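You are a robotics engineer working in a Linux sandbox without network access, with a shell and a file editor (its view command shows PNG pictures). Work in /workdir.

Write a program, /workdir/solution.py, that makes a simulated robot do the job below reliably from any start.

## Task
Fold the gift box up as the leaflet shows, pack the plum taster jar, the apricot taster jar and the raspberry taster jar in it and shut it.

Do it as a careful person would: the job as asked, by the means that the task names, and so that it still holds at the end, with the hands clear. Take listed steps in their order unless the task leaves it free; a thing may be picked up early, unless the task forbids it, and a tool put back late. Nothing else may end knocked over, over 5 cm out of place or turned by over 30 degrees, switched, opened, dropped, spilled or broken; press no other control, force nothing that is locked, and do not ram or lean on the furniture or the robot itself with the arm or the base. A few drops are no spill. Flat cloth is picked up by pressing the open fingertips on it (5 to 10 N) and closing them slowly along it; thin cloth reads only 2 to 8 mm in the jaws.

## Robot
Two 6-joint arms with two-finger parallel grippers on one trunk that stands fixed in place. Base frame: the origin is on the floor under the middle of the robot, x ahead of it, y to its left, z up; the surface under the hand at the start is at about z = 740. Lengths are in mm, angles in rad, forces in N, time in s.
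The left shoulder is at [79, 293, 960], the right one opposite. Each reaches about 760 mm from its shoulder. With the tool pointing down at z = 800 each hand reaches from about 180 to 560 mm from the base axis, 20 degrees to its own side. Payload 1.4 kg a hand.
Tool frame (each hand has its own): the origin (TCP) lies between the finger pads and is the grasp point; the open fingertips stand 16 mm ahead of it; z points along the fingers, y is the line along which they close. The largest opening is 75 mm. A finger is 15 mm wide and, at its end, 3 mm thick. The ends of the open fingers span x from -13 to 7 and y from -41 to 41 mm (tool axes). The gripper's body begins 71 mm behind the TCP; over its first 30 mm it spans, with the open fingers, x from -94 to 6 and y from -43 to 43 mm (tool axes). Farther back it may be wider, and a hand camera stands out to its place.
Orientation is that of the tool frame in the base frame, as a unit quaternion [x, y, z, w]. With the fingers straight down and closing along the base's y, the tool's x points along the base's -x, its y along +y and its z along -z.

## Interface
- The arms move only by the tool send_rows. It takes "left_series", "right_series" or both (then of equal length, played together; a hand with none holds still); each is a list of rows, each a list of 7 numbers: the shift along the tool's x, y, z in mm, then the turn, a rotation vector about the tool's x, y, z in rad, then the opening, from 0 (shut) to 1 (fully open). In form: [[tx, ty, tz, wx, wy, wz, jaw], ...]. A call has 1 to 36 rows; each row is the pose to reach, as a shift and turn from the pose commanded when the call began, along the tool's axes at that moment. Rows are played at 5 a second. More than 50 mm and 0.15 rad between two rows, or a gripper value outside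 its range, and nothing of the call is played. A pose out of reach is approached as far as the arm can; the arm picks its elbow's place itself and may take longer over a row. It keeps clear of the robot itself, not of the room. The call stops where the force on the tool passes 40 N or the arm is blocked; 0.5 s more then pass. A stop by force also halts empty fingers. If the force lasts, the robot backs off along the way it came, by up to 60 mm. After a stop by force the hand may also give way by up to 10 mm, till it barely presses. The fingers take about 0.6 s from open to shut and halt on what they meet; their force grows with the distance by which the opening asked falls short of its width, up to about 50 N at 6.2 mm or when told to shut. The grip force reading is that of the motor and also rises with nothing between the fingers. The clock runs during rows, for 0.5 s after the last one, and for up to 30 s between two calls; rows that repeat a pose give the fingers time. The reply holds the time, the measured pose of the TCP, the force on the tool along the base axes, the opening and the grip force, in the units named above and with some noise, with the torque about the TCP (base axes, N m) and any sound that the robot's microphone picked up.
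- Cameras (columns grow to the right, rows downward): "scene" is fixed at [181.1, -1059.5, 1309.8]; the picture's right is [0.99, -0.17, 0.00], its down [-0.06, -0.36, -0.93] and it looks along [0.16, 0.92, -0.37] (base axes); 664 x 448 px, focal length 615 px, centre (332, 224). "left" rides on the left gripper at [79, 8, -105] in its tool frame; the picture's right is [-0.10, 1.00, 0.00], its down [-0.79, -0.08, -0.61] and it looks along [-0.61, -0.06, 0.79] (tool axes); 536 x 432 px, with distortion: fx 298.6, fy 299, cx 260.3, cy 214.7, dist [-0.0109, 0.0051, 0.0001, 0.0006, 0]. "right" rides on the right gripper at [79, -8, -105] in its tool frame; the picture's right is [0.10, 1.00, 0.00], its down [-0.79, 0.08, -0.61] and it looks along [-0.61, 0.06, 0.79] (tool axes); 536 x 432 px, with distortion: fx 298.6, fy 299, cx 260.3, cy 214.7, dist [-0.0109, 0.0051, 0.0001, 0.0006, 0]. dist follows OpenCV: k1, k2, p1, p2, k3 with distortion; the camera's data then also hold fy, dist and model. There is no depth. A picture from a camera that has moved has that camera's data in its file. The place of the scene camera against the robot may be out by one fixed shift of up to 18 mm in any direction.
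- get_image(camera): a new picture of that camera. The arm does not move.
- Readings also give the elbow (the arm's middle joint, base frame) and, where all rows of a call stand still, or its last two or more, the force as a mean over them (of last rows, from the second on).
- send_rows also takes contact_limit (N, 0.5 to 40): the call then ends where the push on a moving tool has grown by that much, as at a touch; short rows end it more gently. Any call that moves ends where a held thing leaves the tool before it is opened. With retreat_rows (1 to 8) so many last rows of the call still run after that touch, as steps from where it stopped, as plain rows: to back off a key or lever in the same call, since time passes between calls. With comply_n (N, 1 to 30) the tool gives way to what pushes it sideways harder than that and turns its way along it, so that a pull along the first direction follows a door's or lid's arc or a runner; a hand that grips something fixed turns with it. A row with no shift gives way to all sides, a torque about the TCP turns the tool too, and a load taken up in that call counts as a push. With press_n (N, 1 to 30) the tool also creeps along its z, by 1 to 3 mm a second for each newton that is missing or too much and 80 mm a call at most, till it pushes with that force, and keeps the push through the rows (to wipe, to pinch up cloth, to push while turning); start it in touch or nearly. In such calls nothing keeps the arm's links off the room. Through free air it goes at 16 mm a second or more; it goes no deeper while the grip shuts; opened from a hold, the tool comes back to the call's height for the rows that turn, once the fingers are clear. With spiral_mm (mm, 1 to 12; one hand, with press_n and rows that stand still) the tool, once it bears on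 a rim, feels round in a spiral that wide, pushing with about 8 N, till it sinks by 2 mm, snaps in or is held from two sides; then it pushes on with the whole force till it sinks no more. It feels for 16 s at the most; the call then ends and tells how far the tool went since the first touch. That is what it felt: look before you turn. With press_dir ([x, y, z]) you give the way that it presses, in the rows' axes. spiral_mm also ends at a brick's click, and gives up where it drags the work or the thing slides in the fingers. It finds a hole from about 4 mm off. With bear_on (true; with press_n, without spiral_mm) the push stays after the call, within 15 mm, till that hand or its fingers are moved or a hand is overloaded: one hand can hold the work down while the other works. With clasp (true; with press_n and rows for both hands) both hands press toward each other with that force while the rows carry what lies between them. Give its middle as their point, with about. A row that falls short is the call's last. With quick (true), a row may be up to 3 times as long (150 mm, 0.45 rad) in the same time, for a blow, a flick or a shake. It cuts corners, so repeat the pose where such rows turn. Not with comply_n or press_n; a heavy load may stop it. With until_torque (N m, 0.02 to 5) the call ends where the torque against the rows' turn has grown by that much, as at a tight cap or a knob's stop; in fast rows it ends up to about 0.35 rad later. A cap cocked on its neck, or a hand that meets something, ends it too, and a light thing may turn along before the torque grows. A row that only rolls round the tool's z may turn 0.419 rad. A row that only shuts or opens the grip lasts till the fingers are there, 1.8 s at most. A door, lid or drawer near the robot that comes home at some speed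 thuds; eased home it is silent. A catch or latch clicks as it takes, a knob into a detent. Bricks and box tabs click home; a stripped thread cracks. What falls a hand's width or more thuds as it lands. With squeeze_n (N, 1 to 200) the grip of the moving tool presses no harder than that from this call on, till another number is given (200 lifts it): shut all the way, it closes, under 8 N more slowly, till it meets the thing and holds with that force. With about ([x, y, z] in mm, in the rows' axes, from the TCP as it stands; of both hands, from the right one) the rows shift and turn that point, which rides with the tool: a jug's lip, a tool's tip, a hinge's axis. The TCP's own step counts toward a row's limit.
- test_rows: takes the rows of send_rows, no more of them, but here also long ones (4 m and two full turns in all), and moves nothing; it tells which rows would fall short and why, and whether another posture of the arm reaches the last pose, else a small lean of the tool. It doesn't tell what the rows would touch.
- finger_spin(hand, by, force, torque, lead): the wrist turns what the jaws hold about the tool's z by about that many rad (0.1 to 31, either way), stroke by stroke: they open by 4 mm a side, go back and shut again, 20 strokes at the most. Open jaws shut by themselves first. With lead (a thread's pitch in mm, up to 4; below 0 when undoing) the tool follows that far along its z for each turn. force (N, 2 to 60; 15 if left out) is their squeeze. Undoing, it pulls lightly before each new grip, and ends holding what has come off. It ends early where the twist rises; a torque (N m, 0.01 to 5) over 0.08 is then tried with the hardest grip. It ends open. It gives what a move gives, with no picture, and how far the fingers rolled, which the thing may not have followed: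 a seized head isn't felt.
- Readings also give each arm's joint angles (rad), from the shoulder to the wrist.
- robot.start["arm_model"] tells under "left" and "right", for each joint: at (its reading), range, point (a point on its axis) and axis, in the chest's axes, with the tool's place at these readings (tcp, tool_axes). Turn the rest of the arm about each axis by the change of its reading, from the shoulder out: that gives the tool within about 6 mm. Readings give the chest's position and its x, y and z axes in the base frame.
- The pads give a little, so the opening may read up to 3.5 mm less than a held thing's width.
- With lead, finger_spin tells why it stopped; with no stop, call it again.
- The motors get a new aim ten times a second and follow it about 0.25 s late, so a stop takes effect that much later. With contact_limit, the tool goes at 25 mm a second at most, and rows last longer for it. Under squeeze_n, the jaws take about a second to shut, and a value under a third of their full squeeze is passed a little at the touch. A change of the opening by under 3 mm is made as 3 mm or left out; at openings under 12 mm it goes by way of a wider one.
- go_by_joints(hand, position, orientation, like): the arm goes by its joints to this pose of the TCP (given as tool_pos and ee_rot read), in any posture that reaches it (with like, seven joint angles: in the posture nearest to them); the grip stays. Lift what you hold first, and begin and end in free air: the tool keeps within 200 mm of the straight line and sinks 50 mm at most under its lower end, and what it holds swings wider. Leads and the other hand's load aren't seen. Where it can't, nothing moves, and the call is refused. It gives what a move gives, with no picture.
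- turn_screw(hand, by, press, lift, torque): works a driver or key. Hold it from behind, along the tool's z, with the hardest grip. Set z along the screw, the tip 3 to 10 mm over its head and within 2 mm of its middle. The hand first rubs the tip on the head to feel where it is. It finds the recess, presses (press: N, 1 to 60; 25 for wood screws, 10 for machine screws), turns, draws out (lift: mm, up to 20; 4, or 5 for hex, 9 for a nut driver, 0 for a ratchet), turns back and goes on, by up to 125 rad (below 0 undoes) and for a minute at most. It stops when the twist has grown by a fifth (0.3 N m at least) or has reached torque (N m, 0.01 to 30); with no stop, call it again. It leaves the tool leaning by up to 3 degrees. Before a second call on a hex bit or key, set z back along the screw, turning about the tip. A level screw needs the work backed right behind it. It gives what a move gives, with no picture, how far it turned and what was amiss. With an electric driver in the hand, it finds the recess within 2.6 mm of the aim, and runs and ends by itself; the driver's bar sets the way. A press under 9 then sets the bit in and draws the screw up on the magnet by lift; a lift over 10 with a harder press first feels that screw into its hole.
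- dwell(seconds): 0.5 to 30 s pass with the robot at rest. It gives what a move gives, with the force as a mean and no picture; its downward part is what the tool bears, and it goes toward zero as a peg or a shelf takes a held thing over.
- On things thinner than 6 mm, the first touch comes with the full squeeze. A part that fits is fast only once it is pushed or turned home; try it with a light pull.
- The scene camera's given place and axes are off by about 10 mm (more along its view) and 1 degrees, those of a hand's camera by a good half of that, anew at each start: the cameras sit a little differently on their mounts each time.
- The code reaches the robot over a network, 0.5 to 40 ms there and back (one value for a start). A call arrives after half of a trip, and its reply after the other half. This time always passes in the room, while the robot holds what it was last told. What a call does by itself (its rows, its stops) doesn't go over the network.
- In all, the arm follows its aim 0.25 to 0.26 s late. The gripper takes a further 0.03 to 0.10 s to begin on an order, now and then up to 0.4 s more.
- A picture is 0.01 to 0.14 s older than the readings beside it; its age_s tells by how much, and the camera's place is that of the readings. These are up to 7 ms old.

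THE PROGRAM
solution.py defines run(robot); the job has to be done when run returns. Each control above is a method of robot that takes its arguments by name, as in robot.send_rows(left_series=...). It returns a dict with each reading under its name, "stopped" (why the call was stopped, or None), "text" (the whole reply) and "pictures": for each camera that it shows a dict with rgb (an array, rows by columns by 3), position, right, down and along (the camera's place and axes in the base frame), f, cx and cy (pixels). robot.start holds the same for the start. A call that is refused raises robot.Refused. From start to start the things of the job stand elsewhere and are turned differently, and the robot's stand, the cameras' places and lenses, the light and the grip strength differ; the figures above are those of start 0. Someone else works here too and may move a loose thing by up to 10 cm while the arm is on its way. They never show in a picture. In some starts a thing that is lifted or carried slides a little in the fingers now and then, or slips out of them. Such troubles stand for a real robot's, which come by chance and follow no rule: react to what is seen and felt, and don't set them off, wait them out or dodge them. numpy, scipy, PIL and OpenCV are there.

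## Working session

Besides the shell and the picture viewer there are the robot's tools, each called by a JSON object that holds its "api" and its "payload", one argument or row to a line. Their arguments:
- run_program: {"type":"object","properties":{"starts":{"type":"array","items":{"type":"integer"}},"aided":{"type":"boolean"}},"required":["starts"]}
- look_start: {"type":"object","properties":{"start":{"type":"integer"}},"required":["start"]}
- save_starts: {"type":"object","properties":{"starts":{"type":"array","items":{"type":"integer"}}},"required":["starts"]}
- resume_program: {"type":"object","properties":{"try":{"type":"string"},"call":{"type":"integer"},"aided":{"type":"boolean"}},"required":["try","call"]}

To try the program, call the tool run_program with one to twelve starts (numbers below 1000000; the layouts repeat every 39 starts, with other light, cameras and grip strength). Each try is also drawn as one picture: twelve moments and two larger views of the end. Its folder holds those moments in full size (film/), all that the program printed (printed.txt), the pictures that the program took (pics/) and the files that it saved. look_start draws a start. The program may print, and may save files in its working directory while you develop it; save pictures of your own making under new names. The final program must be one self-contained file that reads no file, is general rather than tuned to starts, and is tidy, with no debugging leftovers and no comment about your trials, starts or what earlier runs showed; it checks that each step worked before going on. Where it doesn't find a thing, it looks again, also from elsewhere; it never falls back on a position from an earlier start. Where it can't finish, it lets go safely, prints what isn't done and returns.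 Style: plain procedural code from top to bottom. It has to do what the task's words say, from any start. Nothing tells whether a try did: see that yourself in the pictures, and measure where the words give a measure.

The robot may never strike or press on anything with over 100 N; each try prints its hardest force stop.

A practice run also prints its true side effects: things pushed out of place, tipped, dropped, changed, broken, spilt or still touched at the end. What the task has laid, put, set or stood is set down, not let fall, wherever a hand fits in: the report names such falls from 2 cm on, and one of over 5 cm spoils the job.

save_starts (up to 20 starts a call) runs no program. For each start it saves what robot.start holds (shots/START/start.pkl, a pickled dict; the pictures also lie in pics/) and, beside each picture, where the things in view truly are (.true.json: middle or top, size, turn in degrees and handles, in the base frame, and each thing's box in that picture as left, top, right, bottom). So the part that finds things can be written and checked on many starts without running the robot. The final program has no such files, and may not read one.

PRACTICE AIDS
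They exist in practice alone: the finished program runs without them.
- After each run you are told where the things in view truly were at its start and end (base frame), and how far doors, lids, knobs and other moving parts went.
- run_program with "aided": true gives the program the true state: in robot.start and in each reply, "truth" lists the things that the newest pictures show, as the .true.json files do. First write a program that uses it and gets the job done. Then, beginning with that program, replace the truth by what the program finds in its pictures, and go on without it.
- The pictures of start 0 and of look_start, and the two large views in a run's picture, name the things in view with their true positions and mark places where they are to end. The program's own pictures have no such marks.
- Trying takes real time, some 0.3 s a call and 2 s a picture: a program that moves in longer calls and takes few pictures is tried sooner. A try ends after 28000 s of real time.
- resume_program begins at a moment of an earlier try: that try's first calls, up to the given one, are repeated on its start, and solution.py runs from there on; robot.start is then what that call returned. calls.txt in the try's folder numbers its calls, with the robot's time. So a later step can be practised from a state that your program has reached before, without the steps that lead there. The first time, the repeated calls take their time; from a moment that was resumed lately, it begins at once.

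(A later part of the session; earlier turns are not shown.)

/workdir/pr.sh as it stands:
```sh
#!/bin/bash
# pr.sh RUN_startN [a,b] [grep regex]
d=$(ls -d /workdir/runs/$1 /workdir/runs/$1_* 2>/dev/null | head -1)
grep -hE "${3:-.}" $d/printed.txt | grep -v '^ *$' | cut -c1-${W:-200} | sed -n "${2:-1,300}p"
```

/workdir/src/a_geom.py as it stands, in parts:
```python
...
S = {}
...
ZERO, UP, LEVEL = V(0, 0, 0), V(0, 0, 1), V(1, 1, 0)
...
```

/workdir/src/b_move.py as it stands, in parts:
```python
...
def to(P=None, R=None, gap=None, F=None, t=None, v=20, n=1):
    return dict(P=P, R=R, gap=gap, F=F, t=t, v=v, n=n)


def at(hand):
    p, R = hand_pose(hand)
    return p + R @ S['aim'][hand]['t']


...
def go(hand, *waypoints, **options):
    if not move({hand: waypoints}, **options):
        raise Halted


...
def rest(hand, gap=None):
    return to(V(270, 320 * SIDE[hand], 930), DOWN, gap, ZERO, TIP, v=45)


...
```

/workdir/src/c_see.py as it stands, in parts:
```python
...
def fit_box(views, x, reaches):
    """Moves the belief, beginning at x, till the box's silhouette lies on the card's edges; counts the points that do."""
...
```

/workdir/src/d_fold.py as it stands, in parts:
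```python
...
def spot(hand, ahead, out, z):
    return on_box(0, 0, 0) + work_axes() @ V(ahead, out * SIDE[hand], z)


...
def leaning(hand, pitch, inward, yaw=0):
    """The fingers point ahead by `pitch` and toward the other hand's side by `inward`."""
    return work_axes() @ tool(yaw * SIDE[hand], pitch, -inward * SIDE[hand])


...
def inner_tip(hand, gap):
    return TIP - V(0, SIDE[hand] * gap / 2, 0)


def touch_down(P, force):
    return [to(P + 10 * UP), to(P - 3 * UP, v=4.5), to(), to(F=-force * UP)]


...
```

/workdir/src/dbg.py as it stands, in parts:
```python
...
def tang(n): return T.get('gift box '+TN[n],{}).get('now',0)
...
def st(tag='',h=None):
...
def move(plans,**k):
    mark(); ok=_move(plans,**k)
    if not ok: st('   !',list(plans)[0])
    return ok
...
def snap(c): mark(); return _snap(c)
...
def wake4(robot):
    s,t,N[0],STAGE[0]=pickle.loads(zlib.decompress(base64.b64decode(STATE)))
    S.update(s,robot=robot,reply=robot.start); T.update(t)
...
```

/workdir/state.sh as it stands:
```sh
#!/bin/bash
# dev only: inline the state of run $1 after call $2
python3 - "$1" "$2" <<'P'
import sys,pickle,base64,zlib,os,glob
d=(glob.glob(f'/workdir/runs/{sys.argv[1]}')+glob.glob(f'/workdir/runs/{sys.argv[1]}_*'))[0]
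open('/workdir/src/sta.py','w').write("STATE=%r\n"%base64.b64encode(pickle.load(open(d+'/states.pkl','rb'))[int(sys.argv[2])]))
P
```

{"api": "run_program", "payload": {
  "starts": [0,1,4,7,19,22],
  "aided": true
}}

```text
start 0: the program ran to its end; ended at 415 s after 262 calls; force stops 7, the hardest at 40 N; side effects: none; picture: runs/059_start0/film.png
truly, at the start (base frame, mm): gift box middle [316.0, -24.0, 741.0], turned -96.0 degrees; plum taster jar middle [383.0, 301.0, 758.0], turned 151.0 degrees; gift box inside top [320.0, -24.0, 743.0], turned -96.0 degrees; apricot taster jar middle [292.0, 261.0, 758.0], turned 42.0 degrees; raspberry taster jar middle [445.0, -259.0, 758.0], turned -2.0 degrees; gift box left inner wall middle [336.0, 163.0, 741.0], turned to 0.0 degrees (shut 90.0, open 0.0); gift box left wall top middle [333.0, 132.0, 741.0], turned to 0.0 degrees (shut 90.0, open 0.0); gift box right outer wall middle [303.0, -149.0, 741.0], turned to -0.0 degrees (shut 90.0, open 0.0); gift box left outer wall middle [330.0, 102.0, 741.0], turned to -0.0 degrees (shut 90.0, open 0.0); gift box back wall middle [397.0, -32.0, 741.0], turned to -0.0 degrees (shut 90.0, open 0.0); gift box right back ear middle [383.0, -150.0, 741.0], turned to 0.0 degrees (shut 90.0, open 0.0); gift box right wall top middle [299.0, -179.0, 741.0], turned to 0.0 degrees (shut 90.0, open 0.0); gift box left back ear middle [409.0, 86.0, 741.0], turned to 0.0 degrees (shut 90.0, open 0.0); gift box front wall middle [235.0, -15.0, 741.0], turned to 0.0 degrees (shut 90.0, open 0.0); gift box right front ear middle [224.0, -133.0, 741.0], turned to -0.0 degrees (shut 90.0, open 0.0); gift box right inner wall middle [296.0, -210.0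, 741.0], turned to 0.0 degrees (shut 90.0, open 0.0)
truly, at the end (base frame, mm): gift box middle [377.0, -11.0, 742.0], turned 169.0 degrees; gift box inside top [376.0, -15.0, 743.0], turned 169.0 degrees; raspberry taster jar middle [443.0, -420.0, 758.0], turned -26.0 degrees; gift box tuck flap middle [331.0, -244.0, 742.0], turned to 0.2 degrees (shut 90.0, open 0.0); gift box lid middle [346.0, -169.0, 742.0], turned to -0.1 degrees (shut 90.0, open 0.0); gift box right lid wing middle [240.0, -149.0, 742.0], turned to 0.3 degrees (shut 90.0, open 0.0); gift box left lid wing middle [450.0, -191.0, 742.0], turned to 0.3 degrees (shut 90.0, open 0.0); gift box right front ear middle [276.0, 90.0, 746.0], turned to 0.4 degrees (shut 90.0, open 0.0); gift box back wall middle [361.0, -91.0, 742.0], turned to -0.0 degrees (shut 90.0, open 0.0); gift box right back ear middle [245.0, -67.0, 742.0], turned to 0.4 degrees (shut 90.0, open 0.0); gift box front wall middle [392.0, 69.0, 746.0], turned to 9.3 degrees (shut 90.0, open 0.0); gift box left back ear middle [478.0, -112.0, 742.0], turned to 0.4 degrees (shut 90.0, open 0.0); gift box right wall top middle [223.0, 19.0, 742.0], turned to -0.1 degrees (shut 90.0, open 0.0); gift box right inner wall middle [193.0, 25.0, 742.0], turned to -0.1 degrees (shut 90.0, open 0.0); gift box right outer wall middle [253.0, 14.0, 742.0], turned to 0.3 degrees (shut 90.0, open 0.0); gift box left front ear middle [508.0, 45.0, 746.0], turned to 0.3 degrees (shut 90.0, open 0.0)
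truly, parts that move: gift box left inner wall turns from 90 (shut) to 0 (open) degrees: 0 at the start, 0 to 0 on the way, -0 at the end; gift box left wall top turns from 90 (shut) to 0 (open) degrees: 0 at the start, 0 to 0.9 on the way, 0.2 at the end; gift box right outer wall turns from 90 (shut) to 0 (open) degrees: -0 at the start, -0 to 0.4 on the way, 0.3 at the end; gift box left outer wall turns from 90 (shut) to 0 (open) degrees: -0 at the start, -0.1 to 0.3 on the way, 0.2 at the end; gift box back wall turns from 90 (shut) to 0 (open) degrees: -0 at the start, -0.9 to -0 on the way, -0 at the end; gift box right back ear turns from 90 (shut) to 0 (open) degrees: 0 at the start, 0 to 0.4 on the way, 0.4 at the end; gift box right wall top turns from 90 (shut) to 0 (open) degrees: 0 at the start, -0.1 to 0 on the way, -0.1 at the end; gift box left back ear turns from 90 (shut) to 0 (open) degrees: 0 at the start, 0 to 0.4 on the way, 0.4 at the end

start 1: the program ran to its end; ended at 355 s after 252 calls; force stops 0; side effects: gift box left inner is still touched; picture: runs/059_start1/film.png
truly, at the start (base frame, mm): gift box middle [333.0, -15.0, 741.0], turned 19.0 degrees; plum taster jar middle [287.0, 446.0, 758.0], turned 143.0 degrees; gift box inside top [332.0, -11.0, 743.0], turned 19.0 degrees; apricot taster jar middle [366.0, 535.0, 758.0], turned 147.0 degrees; raspberry taster jar middle [297.0, -209.0, 758.0], turned 153.0 degrees; gift box back wall middle [306.0, 62.0, 741.0], turned to -0.0 degrees (shut 90.0, open 0.0); gift box left back ear middle [195.0, 21.0, 741.0], turned to 0.0 degrees (shut 90.0, open 0.0); gift box left outer wall middle [214.0, -57.0, 741.0], turned to -0.0 degrees (shut 90.0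, open 0.0); gift box left wall top middle [185.0, -67.0, 741.0], turned to -0.0 degrees (shut 90.0, open 0.0); gift box front wall middle [360.0, -92.0, 741.0], turned to -0.0 degrees (shut 90.0, open 0.0); gift box lid middle [280.0, 137.0, 741.0], turned to -0.0 degrees (shut 90.0, open 0.0); gift box left lid wing middle [178.0, 103.0, 741.0], turned to 0.0 degrees (shut 90.0, open 0.0); gift box left front ear middle [248.0, -130.0, 741.0], turned to -0.0 degrees (shut 90.0, open 0.0); gift box tuck flap middle [254.0, 209.0, 741.0], turned to -0.0 degrees (shut 90.0, open 0.0); gift box left inner wall middle [157.0, -77.0, 741.0], turned to -0.0 degrees (shut 90.0, open 0.0); gift box right lid wing middle [380.0, 173.0, 741.0], turned to 0.0 degrees (shut 90.0, open 0.0)
truly, at the end (base frame, mm): gift box middle [312.0, -293.0, 793.0], turned -37.0 degrees; plum taster jar middle [393.0, 415.0, 758.0], turned 136.0 degrees; gift box inside top [314.0, -290.0, 792.0], turned -37.0 degrees; apricot taster jar middle [366.0, 535.0, 758.0], turned 147.0 degrees; gift box front wall middle [278.0, -354.0, 835.0], turned to 11.0 degrees (shut 90.0, open 0.0); gift box left front ear middle [187.0, -283.0, 862.0], turned to 7.6 degrees (shut 90.0, open 0.0); gift box left outer wall middle [216.0, -219.0, 825.0], turned to 11.6 degrees (shut 90.0, open 0.0); gift box left wall top middle [195.0, -199.0, 837.0], turned to 1.3 degrees (shut 90.0, open 0.0); gift box left inner wall middle [175.0, -180.0, 849.0], turned to 1.1 degrees (shut 90.0, open 0.0); gift box right front ear middle [371.0, -422.0, 809.0], turned to 0.8 degrees (shut 90.0, open 0.0); gift box back wall middle [353.0, -230.0, 768.0], turned to 28.6 degrees (shut 90.0, open 0.0); gift box left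 back ear middle [259.0, -162.0, 793.0], turned to -0.5 degrees (shut 90.0, open 0.0); gift box right outer wall middle [413.0, -364.0, 773.0], turned to 16.7 degrees (shut 90.0, open 0.0); gift box right wall top middle [440.0, -379.0, 775.0], turned to 1.1 degrees (shut 90.0, open 0.0); gift box lid middle [400.0, -166.0, 769.0], turned to -0.1 degrees (shut 90.0, open 0.0); gift box left lid wing middle [317.0, -103.0, 792.0], turned to 0.4 degrees (shut 90.0, open 0.0)
truly, parts that move: gift box back wall turns from 90 (shut) to 0 (open) degrees: -0 at the start, -0.1 to 98.7 on the way, 28.6 at the end; gift box left back ear turns from 90 (shut) to 0 (open) degrees: 0 at the start, -7.1 to 1 on the way, -0.5 at the end; gift box left outer wall turns from 90 (shut) to 0 (open) degrees: -0 at the start, -0 to 24.6 on the way, 11.6 at the end; gift box left wall top turns from 90 (shut) to 0 (open) degrees: -0 at the start, -5.9 to 1.3 on the way, 1.3 at the end; gift box front wall turns from 90 (shut) to 0 (open) degrees: -0 at the start, -0 to 38.8 on the way, 11 at the end; gift box lid turns from 90 (shut) to 0 (open) degrees: -0 at the start, -0.5 to 10.3 on the way, -0.1 at the end; gift box left lid wing turns from 90 (shut) to 0 (open) degrees: 0 at the start, 0 to 0.5 on the way, 0.4 at the end; gift box left front ear turns from 90 (shut) to 0 (open) degrees: -0 at the start, -0 to 20.8 on the way, 7.6 at the end

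start 4: the program ran to its end; ended at 794 s after 403 calls; force stops 0; side effects: none; picture: runs/059_start4/film.png
truly, at the start (base frame, mm): gift box middle [390.0, -98.0, 741.0], turned -77.0 degrees; plum taster jar middle [454.0, 348.0, 758.0], turned 112.0 degrees; gift box inside top [394.0, -97.0, 743.0], turned -77.0 degrees; apricot taster jar middle [548.0, 247.0, 758.0], turned 110.0 degrees; raspberry taster jar middle [674.0, -299.0, 758.0], turned 85.0 degrees; gift box front wall middle [311.0, -117.0, 741.0], turned to 0.0 degrees (shut 90.0, open 0.0); gift box right front ear middle [339.0, -232.0, 741.0], turned to -0.0 degrees (shut 90.0, open 0.0); gift box left front ear middle [284.0, -1.0, 741.0], turned to -0.0 degrees (shut 90.0, open 0.0); gift box right outer wall middle [419.0, -221.0, 741.0], turned to -0.0 degrees (shut 90.0, open 0.0); gift box left inner wall middle [347.0, 84.0, 741.0], turned to 0.0 degrees (shut 90.0, open 0.0); gift box left outer wall middle [361.0, 24.0, 741.0], turned to -0.0 degrees (shut 90.0, open 0.0); gift box back wall middle [469.0, -80.0, 741.0], turned to -0.0 degrees (shut 90.0, open 0.0); gift box left wall top middle [354.0, 54.0, 741.0], turned to 0.0 degrees (shut 90.0, open 0.0); gift box right wall top middle [426.0, -251.0, 741.0], turned to 0.0 degrees (shut 90.0, open 0.0); gift box right back ear middle [495.0, -195.0, 741.0], turned to 0.0 degrees (shut 90.0, open 0.0); gift box right inner wall middle [433.0, -280.0, 741.0], turned to 0.0 degrees (shut 90.0, open 0.0)
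truly, at the end (base frame, mm): gift box middle [430.0, -27.0, 741.0], turned -94.0 degrees; plum taster jar middle [445.0, -32.0, 761.0], turned 103.0 degrees; apricot taster jar middle [407.0, 10.0, 761.0], turned 118.0 degrees; raspberry taster jar middle [399.0, -63.0, 761.0], turned 77.0 degrees; gift box right lid wing middle [437.0, -115.0, 837.0], turned to 90.1 degrees (shut 90.0, open 0.0); gift box right wall top middle [424.0, -122.0, 796.0], turned to 92.5 degrees (shut 90.0, open 0.0); gift box right outer wall middle [424.0, -125.0, 769.0], turned to 89.5 degrees (shut 90.0, open 0.0); gift box right inner wall middle [424.0, -118.0, 769.0], turned to 86.8 degrees (shut 90.0, open 0.0); gift box left lid wing middle [448.0, 59.0, 837.0], turned to 90.1 degrees (shut 90.0, open 0.0); gift box tuck flap middle [418.0, -26.0, 902.0], turned to 40.1 degrees (shut 90.0, open 0.0); gift box left wall top middle [437.0, 68.0, 796.0], turned to 93.4 degrees (shut 90.0, open 0.0); gift box left outer wall middle [437.0, 71.0, 769.0], turned to 89.5 degrees (shut 90.0, open 0.0); gift box left inner wall middle [436.0, 64.0, 769.0], turned to 85.8 degrees (shut 90.0, open 0.0); gift box front wall middle [376.0, -23.0, 769.0], turned to 89.5 degrees (shut 90.0, open 0.0); gift box lid middle [461.0, -29.0, 844.0], turned to 23.3 degrees (shut 90.0, open 0.0); gift box back wall middle [483.0, -31.0, 769.0], turned to 91.2 degrees (shut 90.0, open 0.0)
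truly, parts that move: gift box front wall turns from 90 (shut) to 0 (open) degrees: 0 at the start, 0 to 147.4 on the way, 89.5 at the end; gift box right front ear turns from 90 (shut) to 0 (open) degrees: -0 at the start, -23.9 to 167.3 on the way, 89.4 at the end; gift box left front ear turns from 90 (shut) to 0 (open) degrees: -0 at the start, -23.9 to 168 on the way, 89.5 at the end; gift box right outer wall turns from 90 (shut) to 0 (open) degrees: -0 at the start, -0.1 to 92 on the way, 89.5 at the end; gift box left inner wall turns from 90 (shut) to 0 (open) degrees: 0 at the start, -0.1 to 106.5 on the way, 85.8 at the end; gift box left outer wall turns from 90 (shut) to 0 (open) degrees: -0 at the start, -0.2 to 90.5 on the way, 89.5 at the end; gift box back wall turns from 90 (shut) to 0 (open) degrees: -0 at the start, -0 to 150.4 on the way, 91.2 at the end; gift box left wall top turns from 90 (shut) to 0 (open) degrees: 0 at the start, -0.1 to 99.1 on the way, 93.4 at the end

start 7: the program ran to its end; ended at 817 s after 415 calls; force stops 1, the hardest at 40 N; side effects: none; picture: runs/059_start7/film.png
truly, at the start (base frame, mm): gift box middle [335.0, 66.0, 741.0], turned -89.0 degrees; plum taster jar middle [453.0, 370.0, 758.0], turned 124.0 degrees; gift box inside top [339.0, 66.0, 743.0], turned -89.0 degrees; apricot taster jar middle [570.0, 417.0, 758.0], turned -39.0 degrees; raspberry taster jar middle [465.0, -207.0, 758.0], turned -98.0 degrees; gift box right front ear middle [256.0, -53.0, 741.0], turned to -0.0 degrees (shut 90.0, open 0.0); gift box right outer wall middle [336.0, -60.0, 741.0], turned to -0.0 degrees (shut 90.0, open 0.0); gift box right wall top middle [337.0, -90.0, 741.0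], turned to 0.0 degrees (shut 90.0, open 0.0); gift box front wall middle [254.0, 65.0, 741.0], turned to -0.0 degrees (shut 90.0, open 0.0); gift box right inner wall middle [337.0, -121.0, 741.0], turned to 0.0 degrees (shut 90.0, open 0.0); gift box right back ear middle [416.0, -51.0, 741.0], turned to 0.0 degrees (shut 90.0, open 0.0); gift box left inner wall middle [333.0, 254.0, 741.0], turned to 0.0 degrees (shut 90.0, open 0.0); gift box back wall middle [417.0, 67.0, 741.0], turned to -0.0 degrees (shut 90.0, open 0.0); gift box left wall top middle [333.0, 223.0, 741.0], turned to 0.0 degrees (shut 90.0, open 0.0); gift box left outer wall middle [333.0, 192.0, 741.0], turned to -0.0 degrees (shut 90.0, open 0.0); gift box left front ear middle [253.0, 184.0, 741.0], turned to -0.0 degrees (shut 90.0, open 0.0)
truly, at the end (base frame, mm): gift box middle [444.0, -22.0, 741.0], turned -84.0 degrees; plum taster jar middle [455.0, -24.0, 761.0], turned 125.0 degrees; apricot taster jar middle [412.0, 15.0, 761.0], turned -44.0 degrees; raspberry taster jar middle [421.0, -62.0, 761.0], turned -108.0 degrees; gift box right lid wing middle [452.0, -109.0, 813.0], turned to 88.7 degrees (shut 90.0, open 0.0); gift box right wall top middle [454.0, -117.0, 797.0], turned to 87.5 degrees (shut 90.0, open 0.0); gift box right outer wall middle [454.0, -120.0, 769.0], turned to 89.5 degrees (shut 90.0, open 0.0); gift box tuck flap middle [390.0, -28.0, 863.0], turned to 31.1 degrees (shut 90.0, open 0.0); gift box right inner wall middle [453.0, -113.0, 770.0], turned to 91.8 degrees (shut 90.0, open 0.0); gift box left lid wing middle [433.0, 64.0, 813.0], turned to 89.8 degrees (shut 90.0, open 0.0); gift box left wall top middle [433.0, 72.0, 796.0], turned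 to 93.0 degrees (shut 90.0, open 0.0); gift box left outer wall middle [433.0, 76.0, 769.0], turned to 89.5 degrees (shut 90.0, open 0.0); gift box left inner wall middle [434.0, 69.0, 769.0], turned to 86.2 degrees (shut 90.0, open 0.0); gift box front wall middle [390.0, -28.0, 769.0], turned to 90.2 degrees (shut 90.0, open 0.0); gift box lid middle [455.0, -21.0, 828.0], turned to 51.5 degrees (shut 90.0, open 0.0); gift box back wall middle [497.0, -16.0, 769.0], turned to 91.0 degrees (shut 90.0, open 0.0)
truly, parts that move: gift box right front ear turns from 90 (shut) to 0 (open) degrees: -0 at the start, -32.5 to 168.3 on the way, 89.5 at the end; gift box right outer wall turns from 90 (shut) to 0 (open) degrees: -0 at the start, -0.1 to 90.8 on the way, 89.5 at the end; gift box right wall top turns from 90 (shut) to 0 (open) degrees: 0 at the start, 0 to 91 on the way, 87.5 at the end; gift box front wall turns from 90 (shut) to 0 (open) degrees: -0 at the start, -0 to 150.6 on the way, 90.2 at the end; gift box right inner wall turns from 90 (shut) to 0 (open) degrees: 0 at the start, -0.1 to 109.7 on the way, 91.8 at the end; gift box right back ear turns from 90 (shut) to 0 (open) degrees: 0 at the start, -28.4 to 163 on the way, 89.5 at the end; gift box left inner wall turns from 90 (shut) to 0 (open) degrees: 0 at the start, 0 to 109.5 on the way, 86.2 at the end; gift box back wall turns from 90 (shut) to 0 (open) degrees: -0 at the start, -0 to 149.4 on the way, 91 at the end

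start 19: the program ran to its end; ended at 473 s after 265 calls; force stops 7, the hardest at 40 N; side effects: none; picture: runs/059_start19/film.png
truly, at the start (base frame, mm): gift box middle [471.0, 159.0, 741.0], turned -104.0 degrees; plum taster jar middle [439.0, 356.0, 758.0], turned 5.0 degrees; gift box inside top [475.0, 158.0, 743.0], turned -104.0 degrees; apricot taster jar middle [630.0, 378.0, 758.0], turned -137.0 degrees; raspberry taster jar middle [529.0, -187.0, 758.0], turned 27.0 degrees; gift box right front ear middle [364.0, 64.0, 741.0], turned to -0.0 degrees (shut 90.0, open 0.0); gift box right inner wall middle [425.0, -23.0, 741.0], turned to 0.0 degrees (shut 90.0, open 0.0); gift box right wall top middle [432.0, 7.0, 741.0], turned to 0.0 degrees (shut 90.0, open 0.0); gift box right outer wall middle [440.0, 36.0, 741.0], turned to -0.0 degrees (shut 90.0, open 0.0); gift box left front ear middle [423.0, 293.0, 741.0], turned to -0.0 degrees (shut 90.0, open 0.0); gift box front wall middle [393.0, 179.0, 741.0], turned to 0.0 degrees (shut 90.0, open 0.0); gift box right back ear middle [519.0, 24.0, 741.0], turned to 0.0 degrees (shut 90.0, open 0.0); gift box left outer wall middle [503.0, 281.0, 741.0], turned to -0.0 degrees (shut 90.0, open 0.0); gift box left wall top middle [510.0, 310.0, 741.0], turned to 0.0 degrees (shut 90.0, open 0.0); gift box left inner wall middle [518.0, 340.0, 741.0], turned to 0.0 degrees (shut 90.0, open 0.0); gift box back wall middle [550.0, 138.0, 741.0], turned to -0.0 degrees (shut 90.0, open 0.0)
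truly, at the end (base frame, mm): gift box middle [404.0, -85.0, 741.0], turned -170.0 degrees; gift box inside top [404.0, -89.0, 743.0], turned -170.0 degrees; apricot taster jar middle [506.0, 495.0, 758.0], turned -120.0 degrees; gift box right lid wing middle [311.0, -173.0, 849.0], turned to 0.1 degrees (shut 90.0, open 0.0); gift box tuck flap middle [417.0, -157.0, 923.0], turned to 15.8 degrees (shut 90.0, open 0.0); gift box right back ear middle [300.0, -170.0, 766.0], turned to -15.7 degrees (shut 90.0, open 0.0); gift box lid middle [416.0, -153.0, 848.0], turned to 0.6 degrees (shut 90.0, open 0.0); gift box back wall middle [414.0, -142.0, 769.0], turned to 81.6 degrees (shut 90.0, open 0.0); gift box right inner wall middle [220.0, -119.0, 741.0], turned to -0.0 degrees (shut 90.0, open 0.0); gift box right wall top middle [249.0, -114.0, 741.0], turned to 0.2 degrees (shut 90.0, open 0.0); gift box right outer wall middle [280.0, -108.0, 741.0], turned to -0.5 degrees (shut 90.0, open 0.0); gift box left lid wing middle [521.0, -134.0, 849.0], turned to 0.3 degrees (shut 90.0, open 0.0); gift box right front ear middle [274.0, -38.0, 762.0], turned to 0.0 degrees (shut 90.0, open 0.0); gift box left back ear middle [531.0, -127.0, 766.0], turned to -15.8 degrees (shut 90.0, open 0.0); gift box front wall middle [391.0, -16.0, 763.0], turned to 51.4 degrees (shut 90.0, open 0.0); gift box left outer wall middle [528.0, -63.0, 742.0], turned to 0.2 degrees (shut 90.0, open 0.0)
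truly, parts that move: gift box right front ear turns from 90 (shut) to 0 (open) degrees: -0 at the start, -0 to 0.1 on the way, 0 at the end; gift box right inner wall turns from 90 (shut) to 0 (open) degrees: 0 at the start, 0 to 0 on the way, -0 at the end; gift box right wall top turns from 90 (shut) to 0 (open) degrees: 0 at the start, 0 to 0.3 on the way, 0.2 at the end; gift box right outer wall turns from 90 (shut) to 0 (open) degrees: -0 at the start, -0.5 to -0 on the way, -0.5 at the end; gift box left front ear turns from 90 (shut) to 0 (open) degrees: -0 at the start, -0 to 0.7 on the way, 0.6 at the end; gift box front wall turns from 90 (shut) to 0 (open) degrees: 0 at the start, -0.1 to 65.7 on the way, 51.4 at the end; gift box right back ear turns from 90 (shut) to 0 (open) degrees: 0 at the start, -31.1 to 0.2 on the way, -15.7 at the end; gift box left outer wall turns from 90 (shut) to 0 (open) degrees: -0 at the start, -0 to 0.3 on the way, 0.2 at the end

start 22: the program ran to its end; ended at 362 s after 199 calls; force stops 0; side effects: none; picture: runs/059_start22/film.png
truly, at the start (base frame, mm): gift box middle [264.0, 17.0, 741.0], turned -121.0 degrees; plum taster jar middle [379.0, 276.0, 758.0], turned -174.0 degrees; gift box inside top [268.0, 15.0, 743.0], turned -121.0 degrees; apricot taster jar middle [502.0, 172.0, 758.0], turned 149.0 degrees; raspberry taster jar middle [386.0, -404.0, 758.0], turned 178.0 degrees; gift box right back ear middle [271.0, -126.0, 741.0], turned to 0.0 degrees (shut 90.0, open 0.0); gift box left outer wall middle [330.0, 124.0, 741.0], turned to -0.0 degrees (shut 90.0, open 0.0); gift box right lid wing middle [347.0, -159.0, 741.0], turned to 0.0 degrees (shut 90.0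, open 0.0); gift box left wall top middle [346.0, 151.0, 741.0], turned to 0.0 degrees (shut 90.0, open 0.0); gift box left front ear middle [258.0, 160.0, 741.0], turned to -0.0 degrees (shut 90.0, open 0.0); gift box left inner wall middle [362.0, 177.0, 741.0], turned to 0.0 degrees (shut 90.0, open 0.0); gift box back wall middle [334.0, -26.0, 741.0], turned to -0.0 degrees (shut 90.0, open 0.0); gift box left back ear middle [394.0, 76.0, 741.0], turned to 0.0 degrees (shut 90.0, open 0.0); gift box lid middle [402.0, -67.0, 741.0], turned to -0.0 degrees (shut 90.0, open 0.0); gift box right outer wall middle [199.0, -91.0, 741.0], turned to -0.0 degrees (shut 90.0, open 0.0); gift box right wall top middle [183.0, -117.0, 741.0], turned to 0.0 degrees (shut 90.0, open 0.0)
truly, at the end (base frame, mm): gift box middle [351.0, -31.0, 741.0], turned -4.0 degrees; gift box inside top [351.0, -27.0, 743.0], turned -4.0 degrees; raspberry taster jar middle [386.0, -404.0, 758.0], turned 178.0 degrees; gift box left lid wing middle [249.0, 43.0, 849.0], turned to 0.2 degrees (shut 90.0, open 0.0); gift box tuck flap middle [356.0, 38.0, 924.0], turned to 16.9 degrees (shut 90.0, open 0.0); gift box left front ear middle [229.0, -83.0, 767.0], turned to -11.4 degrees (shut 90.0, open 0.0); gift box front wall middle [347.0, -86.0, 769.0], turned to 87.1 degrees (shut 90.0, open 0.0); gift box lid middle [355.0, 36.0, 848.0], turned to 0.3 degrees (shut 90.0, open 0.0); gift box left back ear middle [237.0, 39.0, 767.0], turned to -13.0 degrees (shut 90.0, open 0.0); gift box right front ear middle [465.0, -99.0, 767.0], turned to -11.4 degrees (shut 90.0, open 0.0); gift box back wall middle [355.0, 26.0, 769.0], turned to 82.7 degrees (shut 90.0, open 0.0); gift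 box left outer wall middle [225.0, -23.0, 742.0], turned to 0.3 degrees (shut 90.0, open 0.0); gift box right lid wing middle [462.0, 29.0, 849.0], turned to 0.2 degrees (shut 90.0, open 0.0); gift box left wall top middle [194.0, -20.0, 742.0], turned to 0.1 degrees (shut 90.0, open 0.0); gift box left inner wall middle [164.0, -18.0, 742.0], turned to -0.0 degrees (shut 90.0, open 0.0); gift box right back ear middle [473.0, 24.0, 767.0], turned to -13.0 degrees (shut 90.0, open 0.0)
truly, parts that move: gift box right back ear turns from 90 (shut) to 0 (open) degrees: 0 at the start, -27.8 to 0.2 on the way, -13 at the end; gift box left outer wall turns from 90 (shut) to 0 (open) degrees: -0 at the start, -0 to 0.7 on the way, 0.3 at the end; gift box right lid wing turns from 90 (shut) to 0 (open) degrees: 0 at the start, 0 to 0.2 on the way, 0.2 at the end; gift box left wall top turns from 90 (shut) to 0 (open) degrees: 0 at the start, 0 to 0.2 on the way, 0.1 at the end; gift box left front ear turns from 90 (shut) to 0 (open) degrees: -0 at the start, -27.9 to 0.2 on the way, -11.4 at the end; gift box left inner wall turns from 90 (shut) to 0 (open) degrees: 0 at the start, 0 to 0 on the way, -0 at the end; gift box back wall turns from 90 (shut) to 0 (open) degrees: -0 at the start, -0 to 149.3 on the way, 82.7 at the end; gift box left back ear turns from 90 (shut) to 0 (open) degrees: 0 at the start, -27.8 to 0.3 on the way, -13 at the end
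```

```bash
cd /workdir; python3 sm.py 059 -v
```

```text
== 059_start0 |find_ever#0 |clear_the#10 Pl Pl Pl Pr |place_bla#67 d d |raise_lon#89 pl pl HALT pl HALT pl HALT pl HALT pl HALT pl HALT pl pl pr HALT pr HALT pr HALT
     #33 STOP row 7 (left hand): the held thing left the tool; the commanded pose i
     #128 STOP row 2 (left hand): the force on the tool passed its limit at 40 N (th
     #141 STOP row 4 (left hand): the force on the tool passed its limit at 40 N (th
     #154 STOP row 6 (left hand): the force on the tool passed its limit at 40 N (th
     #167 STOP row 4 (left hand): the force on the tool passed its limit at 40 N (th
     #180 STOP row 6 (left hand): the force on the tool passed its limit at 40 N (th
     #193 STOP row 3 (left hand): the force on the tool passed its limit at 40 N (th
     #229 SHORT rightrow 8 (row 8: the arm would meet the robot's body; short by 12.0 mm and 0.035 ra
     #253 STOP row 2 (right hand): the force on the tool passed its limit at 40 N (t
     Not done: raising the front and back walls, turning the box, folding the ears in, rolling the side walls over, packing the jars, folding the lid's win
     end t=127 real=595 box=[377 -11 169] pjar=[529 419 758] ajar=[393 420 758] rjar=[443 -420 758] front=9
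== 059_start1 |find_ever#0 |clear_the#10 Pr Pl |place_bla#41 d d |raise_lon#61 pr pl lll fbwl HALT pr ffwr HALT ffwr HALT pr pr pr ffwr HALT ffwr HALT
     #33 STOP row 9 (left hand): the held thing left the tool; the commanded pose i
     #117 seen 85 de[4.4 44.8 84.1] front-6 back+57 GROSS 
     #121 seen 61 de[25.1 19.6 91.5] front-6 back+26 tuck+69 GROSS 
     #125 seen 83 de[21 13.1 103.1] front-6 back+4 lid+94 GROSS 
     #127 SHORT rightrow 10 (row 10: the arm would meet the robot's body; short by 9.0 mm and 0.0 rad
     #135 seen 73 de[11.2 36.9 82.7] front-10 back+47 lid+6 tuck+78 lbe-11 ro-9 GROSS 
     #139 seen 80 de[-26.5 35.2 54.6] front-10 back+49 tuck-12 lbe-11 ro-9 GROSS 
     #143 seen 94 de[-30.6 48.1 51.6] front-10 back+50 lbe-11 rbe-14 ro-9 GROSS 
     #251 seen 102 de[5.4 6.8 66.3] front-17 back+55 lfe-24 lbe-9 lo-11 rfe-24 rbe-18 ro-17 GROSS 
     Not done: raising the front and back walls, turning the box, folding the ears in, rolling the side walls over, packing the jars, folding the lid's win
     end t=86 real=651 box=[312 -293 -37] pjar=[393 415 758] ajar=[366 535 758] rjar=[396 -419 758] front=11 tuck=18 back=28 lid=-0 tilt=31 ro=18 rw=1 lo=12
== 059_start4 |find_ever#0 |clear_the#10 Pl Pl Pr |place_bla#54 d d |raise_lon#73 pr pr pl lll fbwl ffwr |turn_box#165 cbl |fold_ears#174 pl pr lfse rfse dwir |fold_side#231 rrs rrs lrs lrs |pack_jars#291 Pl Pl Pr |fold_wing#346 fwhr fwhl |shut_box#366 ctr slr HALT
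     #260 seen 874 de[0 3 -0.4] lfe-9 li-3 rfe-10 rbe-7 rt-16 ri+6 GROSS 
     #392 STOP row 2 (right hand): the arm was blocked; the commanded pose is now th
     Not done: shutting the lid
     end t=728 real=1153 box=[430 -27 -94] pjar=[445 -32 761] ajar=[407 10 761] rjar=[399 -63 761] front=89 tuck=40 back=90 lid=23 ro=90 lo=90 rw=90 lw=90
== 059_start7 |find_ever#0 |clear_the#10 Pl Pr Pl |place_bla#54 d d d |raise_lon#86 pr pl pl HALT pl lll fbwl ffwr |turn_box#192 cbl |fold_ears#201 pl pr lfse rfse dwir |fold_side#258 rrs rrs lrs lrs |pack_jars#314 Pl Pl Pr |fold_wing#369 fwhr fwhl |shut_box#389 ctr slr
     #137 STOP row 1 (left hand): the force on the tool passed its limit at 40 N (th
     #235 seen 897 de[0.3 -2.6 0.3] lfe-9 lt+4 li-8 ri-5 GROSS 
     #284 seen 908 de[0.2 -3.1 -0 ] lfe-11 lt+4 li-9 rfe-10 rt-9 GROSS 
     Not done: shutting the lid
     end t=760 real=1153 box=[444 -22 -84] pjar=[455 -24 761] ajar=[412 15 761] rjar=[421 -62 761] front=90 tuck=31 back=90 lid=52 ro=89 lo=89 rw=88 lw=90
== 059_start19 |find_ever#0 |clear_the#10 Pl Pr! Pr Pl |place_bla#65 d d d |raise_lon#89 pl HALT pl HALT pl HALT pl HALT pl HALT pl HALT pl HALT pl HALT pr llr fbwr ffwl
     #116 STOP row 5 (left hand): the force on the tool passed its limit at 40 N (th
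     #129 STOP row 6 (left hand): the force on the tool passed its limit at 40 N (th
     #142 STOP row 2 (left hand): the force on the tool passed its limit at 40 N (th
     #155 STOP row 2 (left hand): the force on the tool passed its limit at 40 N (th
     #168 STOP row 1 (left hand): the force on the tool passed its limit at 40 N (th
     #181 STOP row 1 (left hand): the force on the tool passed its limit at 40 N (th
     #194 STOP row 2 (left hand): the force on the tool passed its limit at 40 N (th
     #209 STOP row 1 (left hand): the arm was blocked (hand on something outside); t
     #264 seen 423 de[-2.7 -2.1 0.6] front+5 rfe-10 rbe+6 GROSS 
     Not done: raising the front and back walls, turning the box, folding the ears in, rolling the side walls over, packing the jars, folding the lid's win
     end t=132 real=728 box=[404 -85 -170] pjar=[436 416 758] ajar=[506 495 758] rjar=[492 -425 758] front=50 tuck=16 back=82 lid=1
== 059_start22 |find_ever#0 |clear_the#10 Pl Pl |place_bla#41 d d d |raise_lon#74 pr pr pl lll fbwl ffwr |turn_box#166 cbl HALT cbl HALT cbl HALT
     #167 SHORT left row 19 (row 19: the arm would meet the robot's body; short by 7.0 mm and 0.0 rad
     #178 SHORT left row 19 (row 19: the arm would meet the robot's body; short by 13.0 mm and 0.0 ra
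     #189 SHORT left row 19 (row 19: the arm would meet the robot's body; short by 14.0 mm and 0.0 ra
     Not done: turning the box, folding the ears in, rolling the side walls over, packing the jars, folding the lid's wings, shutting the lid
     end t=303 real=549 box=[351 -31 -4] pjar=[386 424 758] ajar=[493 425 758] rjar=[386 -404 758] front=87 tuck=17 back=84 lid=1
```

```bash
cd /workdir; W=170 ./pr.sh 059_start0 20,62; sed -n '124,129p' runs/059_start0/calls.txt | cut -c1-400
```

```text
#59 carried r tip[383 167 33] err[1 -3 0] op42 rjar=[443 -420 758]
#66 jars [445 -420]e2 [390 420]e3 [525 425]e7
#67 === place_blank t=86 real=149
#67 goal [390 55 180]
#67 drag [390 55 180] [-115 -30 60 180]
#67 > drag 
#69 dragged l tip[-126 167 5] err[0 -11 5] op0 box=[360 34 -164]
#69 dragged r tip[102 20 1] err[2 -5 1] op0
#70 dragged l tip[-119 192 8] err[8 15 8] op0 box=[371 34 -169]
#70 dragged r tip[100 18 1] err[-1 -7 1] op0
#71 dragged l tip[-120 192 7] err[7 14 7] op0
#71 dragged r tip[100 18 1] err[0 -7 1] op0
#77 seen 694 de[-0.5 1 -0.2] | box=[370 34 -168]
#78 drag [390 55 180] [-70 -80 0 235]
#78 > drag 
#80 dragged l tip[-93 -85 4] err[16 -6 4] op0 box=[377 46 -175]
#80 dragged r tip[23 217 1] err[-1 3 1] op0
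#81 dragged l tip[-126 -78 6] err[-17 2 6] op0 box=[393 52 179]
#81 dragged r tip[32 209 1] err[8 -5 1] op0
#82 dragged l tip[-141 -72 6] err[-32 7 6] op0 box=[394 52 179]
#82 dragged r tip[32 210 1] err[8 -5 1] op0
#88 seen 701 de[-0.3 1.1 0.6] | box=[391 52 179]
#89 === raise_long_walls t=127 real=232
#111 seen 704 de[-0.6 1 0.5] |
#112 > prise l 
#116 shut l tip[-18 -52 -1] err[4 -6 -1] op62 box=[391 55 180]
#117 rolled l tip[-19 -45 0] err[3 1 0] op58 front=3
#123 seen 703 de[-0.2 1.3 -0.1] |
#124 > prise l 
#128 ! l tip[-21 -49 3] err[0 0 0] op69 box=[392 55 180] STOP row 2 (left hand): the force on the tool passed its limit at 40 N (th
#128 HALT STOP row 2 (left hand): the force on the tool passed its limit at 40 N (th
#136 seen 688 de[-0.4 0.9 0.2] | box=[389 36 178]
#137 > prise l 
#141 ! l tip[-14 -50 3] err[0 0 0] op66 box=[390 36 178] STOP row 4 (left hand): the force on the tool passed its limit at 40 N (th
#141 HALT STOP row 4 (left hand): the force on the tool passed its limit at 40 N (th
#149 seen 686 de[-0.9 1.1 0.2] | box=[387 27 176]
#150 > prise l 
#154 ! l tip[-15 -50 3] err[0 0 0] op63 box=[387 29 176] STOP row 6 (left hand): the force on the tool passed its limit at 40 N (th
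#154 HALT STOP row 6 (left hand): the force on the tool passed its limit at 40 N (th
#162 seen 688 de[-0.8 0.5 0.4] | box=[385 17 174]
#163 > prise l 
#167 ! l tip[-15 -51 3] err[0 0 0] op66 box=[385 18 174] STOP row 4 (left hand): the force on the tool passed its limit at 40 N (th
#167 HALT STOP row 4 (left hand): the force on the tool passed its limit at 40 N (th
124 182.1 s send_rows
125 184.7 s send_rows
126 184.7 s get_image
127 187.3 s send_rows
128 188.1 s send_rows
129 193.6 s send_rows
```

```bash
cd /workdir; for s in 0 1 4 7 19 22; do echo == $s; W=110 ./pr.sh 059_start$s 1,12 ' shut | rolled' | sed 's/ box=\[[^]]*\]//' | paste - - ; done
```

```text
== 0
#116 shut l tip[-18 -52 -1] err[4 -6 -1] op62	#117 rolled l tip[-19 -45 0] err[3 1 0] op58 front=3
#206 shut l tip[-9 -54 -4] err[13 -8 -4] op60	#207 rolled l tip[-12 -50 -2] err[10 -4 -2] op57
#218 shut l tip[-10 -54 -4] err[12 -8 -4] op59	#219 rolled l tip[-12 -49 -3] err[10 -3 -3] op52 front=9
== 1
#88 shut r tip[20 -53 -1] err[-2 -7 -1] op62	#89 rolled r tip[19 -48 0] err[-3 -2 0] op57 front=39
#100 shut l tip[-13 213 0] err[-3 7 0] op59	#101 rolled l tip[-13 207 1] err[-3 1 1] op54 tuck=42
== 4
#100 shut r tip[14 -53 -3] err[-8 -7 -3] op63	#101 rolled r tip[16 -45 -1] err[-6 1 -1] op59 front=2
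#112 shut r tip[17 -54 -3] err[-5 -8 -3] op60	#113 rolled r tip[18 -48 -2] err[-4 -2 -2] op56 front=37
#124 shut l tip[-15 212 1] err[-5 6 1] op59	#125 rolled l tip[-15 206 3] err[-5 1 3] op54 tuck=42
#178 shut l tip[-159 -6 -1] err[-9 -6 -1] op64 front=86	#179 rolled l tip[-152 -4 2] err[-2 -4 2] op57 lt=13 li=39
#190 shut r tip[156 -8 -2] err[6 -8 -2] op65	#191 rolled r tip[151 -4 0] err[1 -4 0] op58 ri=22
== 7
#113 shut r tip[15 -53 -3] err[-7 -7 -3] op60	#114 rolled r tip[18 -49 -1] err[-4 -3 -1] op55 front=37
#125 shut l tip[-17 212 1] err[-7 6 1] op56	#126 rolled l tip[-15 208 2] err[-5 2 2] op50 tuck=6
#151 shut l tip[-24 214 -2] err[-14 9 -2] op54	#152 rolled l tip[-19 210 2] err[-9 5 2] op50 tuck=46
#205 shut l tip[-161 -14 -3] err[-11 -14 -3] op60	#206 rolled l tip[-156 -9 0] err[-6 -9 0] op53 lt=3 li=48
#217 shut r tip[157 -10 -3] err[7 -10 -3] op62	#218 rolled r tip[154 -4 -2] err[4 -4 -2] op54 ri=30
#409 shut r tip[30 -24 60] err[0 -9 3] op60 lid=88 tuck=20	
== 19
#207 shut l tip[-19 -53 -2] err[3 -7 -2] op61	#208 rolled l tip[-12 -57 -9] err[10 -11 -9] op54 front=9
#222 shut r tip[17 213 0] err[7 7 0] op56	#223 rolled r tip[14 209 1] err[4 3 1] op52 tuck=39
== 22
#101 shut r tip[18 -52 0] err[-4 -6 0] op63	#102 rolled r tip[17 -44 1] err[-5 2 1] op58 front=3
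#113 shut r tip[18 -53 -1] err[-4 -7 -1] op62	#114 rolled r tip[18 -47 -1] err[-4 -1 -1] op54 front=14
#125 shut l tip[-19 211 -1] err[-9 5 -1] op56	#126 rolled l tip[-13 208 1] err[-3 2 1] op52 tuck=40
```

```bash
cd /workdir; cat > src/x12.py <<'E'
def tf(tag,h): st(f"{tag} F{np.round(S['reply'][h+'_wrist_force']).astype(int)} g{S['reply'][h+'_finger_force']} a={tang(NAME[0]):.1f}",h)
NAME=['']
def trial(hand, name, ahead, pin_at, edge, pitch, n0, n1, sq, lean):
    NAME[0]=name; print('--',name,n0,n1,sq,lean)
    grip = edge - pin_at
    wide = min(75, grip + 11)
    go(hand, to(spot(hand, ahead, pin_at, 80), leaning(hand, pitch, lean), wide, ZERO, inner_tip(hand, wide), v=45), to(spot(hand, ahead, pin_at, 28)), to())
    fit_box([snap(hand)], S['x'], (8, 4, 2))
    pin = spot(hand, ahead, pin_at, 3)
    go(hand, *touch_down(pin, n0), to(n=2)); tf('down',hand)
    go(hand, to(pin - 3 * UP, gap=0, t=inner_tip(hand, grip), n=3), to(n=3), squeeze_n=sq if n0==n1 else 9); tf('shut', hand)
    if n1!=n0: go(hand, to(F=-n1*UP), to(n=3), squeeze_n=sq); tf('more', hand)
    go(hand, to(R=leaning(hand, pitch, -6), n=5), to(n=2)); tf('rolled', hand)
    go(hand, to(gap=75, n=2), to(F=ZERO), to(pin + 35 * UP), squeeze_n=200)
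def job(robot):
    wake4(robot)
    for hand,name,geo in (('left','front',(22, 46, 108.7, 12)),('right','tuck',(-10, 205.7, 264, 15))):
        for p in ((20,20,16,4),(8,16,16,4),(8,14,20,5),(14,14,22,5)):
            try: trial(hand,name,*geo,*p)
            except Halted: tf('halt',hand); move({hand:[to(at(hand)+40*UP,gap=75)]},squeeze_n=200)
        move({hand:[to(at(hand)+60*UP),rest(hand)]})
E
./state.sh 059_start0 111; ./mk2 dbg sta x12
```

```text
(no output)
```

{"api": "resume_program", "payload": {
  "try": "059_start0",
  "call": 111,
  "aided": true
}}

```text
start 0: the program ran to its end; ended at 248 s after 52 calls; force stops 4, the hardest at 40 N; side effects: none; picture: runs/060_start0/film.png
truly, at the start (base frame, mm): gift box middle [316.0, -24.0, 741.0], turned -96.0 degrees; plum taster jar middle [383.0, 301.0, 758.0], turned 151.0 degrees; gift box inside top [320.0, -24.0, 743.0], turned -96.0 degrees; apricot taster jar middle [292.0, 261.0, 758.0], turned 42.0 degrees; raspberry taster jar middle [445.0, -259.0, 758.0], turned -2.0 degrees; gift box left inner wall middle [336.0, 163.0, 741.0], turned to 0.0 degrees (shut 90.0, open 0.0); gift box left wall top middle [333.0, 132.0, 741.0], turned to 0.0 degrees (shut 90.0, open 0.0); gift box right outer wall middle [303.0, -149.0, 741.0], turned to -0.0 degrees (shut 90.0, open 0.0); gift box left outer wall middle [330.0, 102.0, 741.0], turned to -0.0 degrees (shut 90.0, open 0.0); gift box back wall middle [397.0, -32.0, 741.0], turned to -0.0 degrees (shut 90.0, open 0.0); gift box right back ear middle [383.0, -150.0, 741.0], turned to 0.0 degrees (shut 90.0, open 0.0); gift box right wall top middle [299.0, -179.0, 741.0], turned to 0.0 degrees (shut 90.0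, open 0.0); gift box left back ear middle [409.0, 86.0, 741.0], turned to 0.0 degrees (shut 90.0, open 0.0); gift box front wall middle [235.0, -15.0, 741.0], turned to 0.0 degrees (shut 90.0, open 0.0); gift box right front ear middle [224.0, -133.0, 741.0], turned to -0.0 degrees (shut 90.0, open 0.0); gift box right inner wall middle [296.0, -210.0, 741.0], turned to 0.0 degrees (shut 90.0, open 0.0)
truly, at the end (base frame, mm): gift box middle [390.0, 46.0, 742.0], turned 177.0 degrees; gift box inside top [390.0, 42.0, 743.0], turned 177.0 degrees; raspberry taster jar middle [443.0, -420.0, 758.0], turned -26.0 degrees; gift box tuck flap middle [380.0, -192.0, 742.0], turned to 0.1 degrees (shut 90.0, open 0.0); gift box right front ear middle [276.0, 131.0, 742.0], turned to 0.5 degrees (shut 90.0, open 0.0); gift box right lid wing middle [276.0, -112.0, 742.0], turned to 0.4 degrees (shut 90.0, open 0.0); gift box front wall middle [394.0, 127.0, 742.0], turned to 0.1 degrees (shut 90.0, open 0.0); gift box lid middle [383.0, -116.0, 742.0], turned to -0.0 degrees (shut 90.0, open 0.0); gift box right outer wall middle [265.0, 51.0, 742.0], turned to 0.0 degrees (shut 90.0, open 0.0); gift box right wall top middle [234.0, 53.0, 742.0], turned to 0.0 degrees (shut 90.0, open 0.0); gift box right inner wall middle [203.0, 54.0, 742.0], turned to 0.0 degrees (shut 90.0, open 0.0); gift box right back ear middle [268.0, -29.0, 742.0], turned to 0.2 degrees (shut 90.0, open 0.0); gift box left lid wing middle [490.0, -121.0, 742.0], turned to 0.5 degrees (shut 90.0, open 0.0); gift box left front ear middle [512.0, 120.0, 742.0], turned to 1.1 degrees (shut 90.0, open 0.0); gift box back wall middle [387.0, -36.0, 742.0], turned to -0.0 degrees (shut 90.0,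 open 0.0); gift box left outer wall middle [516.0, 40.0, 742.0], turned to -0.0 degrees (shut 90.0, open 0.0)
truly, parts that move: gift box left inner wall turns from 90 (shut) to 0 (open) degrees: 0 at the start, -0.1 to 0 on the way, -0.1 at the end; gift box left wall top turns from 90 (shut) to 0 (open) degrees: 0 at the start, 0 to 0.9 on the way, 0.5 at the end; gift box right outer wall turns from 90 (shut) to 0 (open) degrees: -0 at the start, -0 to 0.3 on the way, 0 at the end; gift box left outer wall turns from 90 (shut) to 0 (open) degrees: -0 at the start, -0.1 to 0.4 on the way, -0 at the end; gift box back wall turns from 90 (shut) to 0 (open) degrees: -0 at the start, -0.1 to -0 on the way, -0 at the end; gift box right back ear turns from 90 (shut) to 0 (open) degrees: 0 at the start, 0 to 0.2 on the way, 0.2 at the end; gift box right wall top turns from 90 (shut) to 0 (open) degrees: 0 at the start, -0.1 to 0 on the way, 0 at the end; gift box left back ear turns from 90 (shut) to 0 (open) degrees: 0 at the start, 0 to 0.6 on the way, 0.6 at the end
```

```bash
cd /workdir; W=130 ./pr.sh 060 | sed 's/STOP.*/STOP/'
```

```text
-- front 20 20 16 4
#114 down F[0 -3 26] g0.1 a=0.0 l tip[-16 -48 -3] err[6 -2 -3] op74 box=[391 52 179] pjar=[529 419 758] ajar=[393 420 758] rjar=[4
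#115 shut F[0 0 23] g13.7 a=0.2 l tip[-16 -50 -2] err[6 -4 -2] op64 box=[391 55 180]
#116 rolled F[0 2 24] g13.1 a=9.0 l tip[-17 -48 -1] err[5 -2 -1] op63 front=9
#117 ! l tip[-20 -47 2] err[0 0 0] op49 box=[391 50 179] front=0 STOP
#117 halt F[1 -3 2] g0.0 a=0.3 l tip[-20 -47 2] err[0 0 0] op49 STOP
-- front 8 16 16 4
#121 down F[0 -2 13] g0.1 a=0.3 l tip[-17 -51 1] err[5 -5 1] op74 box=[391 48 179]
#122 shut F[1 0 14] g8.3 a=0.2 l tip[-17 -53 1] err[5 -7 1] op55 box=[391 52 179]
#123 more F[1 1 21] g14.1 a=0.2 l tip[-16 -54 -1] err[6 -8 -1] op53
#124 rolled F[1 2 21] g12.5 a=9.1 l tip[-16 -53 -1] err[6 -7 -1] op53 front=9
-- front 8 14 20 5
#128 down F[-1 0 15] g0.1 a=0.0 l tip[-16 -51 1] err[6 -5 1] op75 box=[391 47 179] front=0
#129 shut F[0 0 14] g4.8 a=0.1 l tip[-15 -54 1] err[7 -8 1] op53 box=[392 52 179]
#130 more F[-2 2 20] g17.6 a=0.2 l tip[-15 -57 -1] err[7 -11 -1] op48
#131 rolled F[-1 4 19] g17.3 a=9.6 l tip[-15 -55 0] err[7 -9 0] op48 front=10
#132 ! l tip[-17 -57 1] err[0 0 0] op38 box=[392 48 178] front=0 STOP
#132 halt F[-1 0 1] g0.0 a=0.0 l tip[-17 -57 1] err[0 0 0] op38 STOP
-- front 14 14 22 5
#136 down F[1 -3 21] g0.0 a=0.1 l tip[-18 -49 0] err[4 -3 0] op74 box=[391 43 178]
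#137 shut F[2 1 20] g14.7 a=0.1 l tip[-18 -56 0] err[4 -10 0] op50 box=[391 48 178]
#138 rolled F[0 4 18] g18.6 a=9.5 l tip[-18 -56 0] err[4 -10 0] op48 front=10
-- tuck 20 20 16 4
#143 down F[-1 4 27] g0.1 a=0.0 r tip[18 208 -2] err[8 3 -2] op68 box=[391 40 178] front=0
#144 ! r tip[11 210 4] err[0 0 0] op65 box=[391 39 178] STOP
#144 halt F[1 0 2] g0.0 a=0.2 r tip[11 210 4] err[0 0 0] op65 STOP
-- tuck 8 16 16 4
#148 down F[-2 2 20] g0.0 a=0.3 r tip[18 211 2] err[8 5 2] op69 box=[391 46 177]
#149 shut F[-1 -1 19] g5.3 a=0.3 r tip[18 213 2] err[8 8 2] op53 box=[391 41 177]
#150 more F[0 -1 26] g13.1 a=0.3 r tip[20 215 0] err[10 9 0] op52 box=[391 40 177]
#151 rolled F[-1 -2 25] g13.6 a=10.2 r tip[20 212 1] err[10 7 1] op52 tuck=10
-- tuck 8 14 20 5
#155 ! r tip[19 209 6] err[0 0 0] op69 box=[391 46 177] tuck=0 STOP
#155 halt F[-1 0 1] g0.1 a=0.1 r tip[19 209 6] err[0 0 0] op69 STOP
-- tuck 14 14 22 5
#159 down F[0 4 25] g0.1 a=0.1 r tip[15 210 1] err[5 4 1] op68
#160 shut F[-2 -2 22] g17.3 a=0.4 r tip[14 216 1] err[4 10 1] op49 box=[390 39 177]
#161 rolled F[0 -1 19] g19.2 a=11.1 r tip[14 216 1] err[4 11 1] op44 tuck=11
#163 end real=248 box=[390 46 177] tuck=0
```

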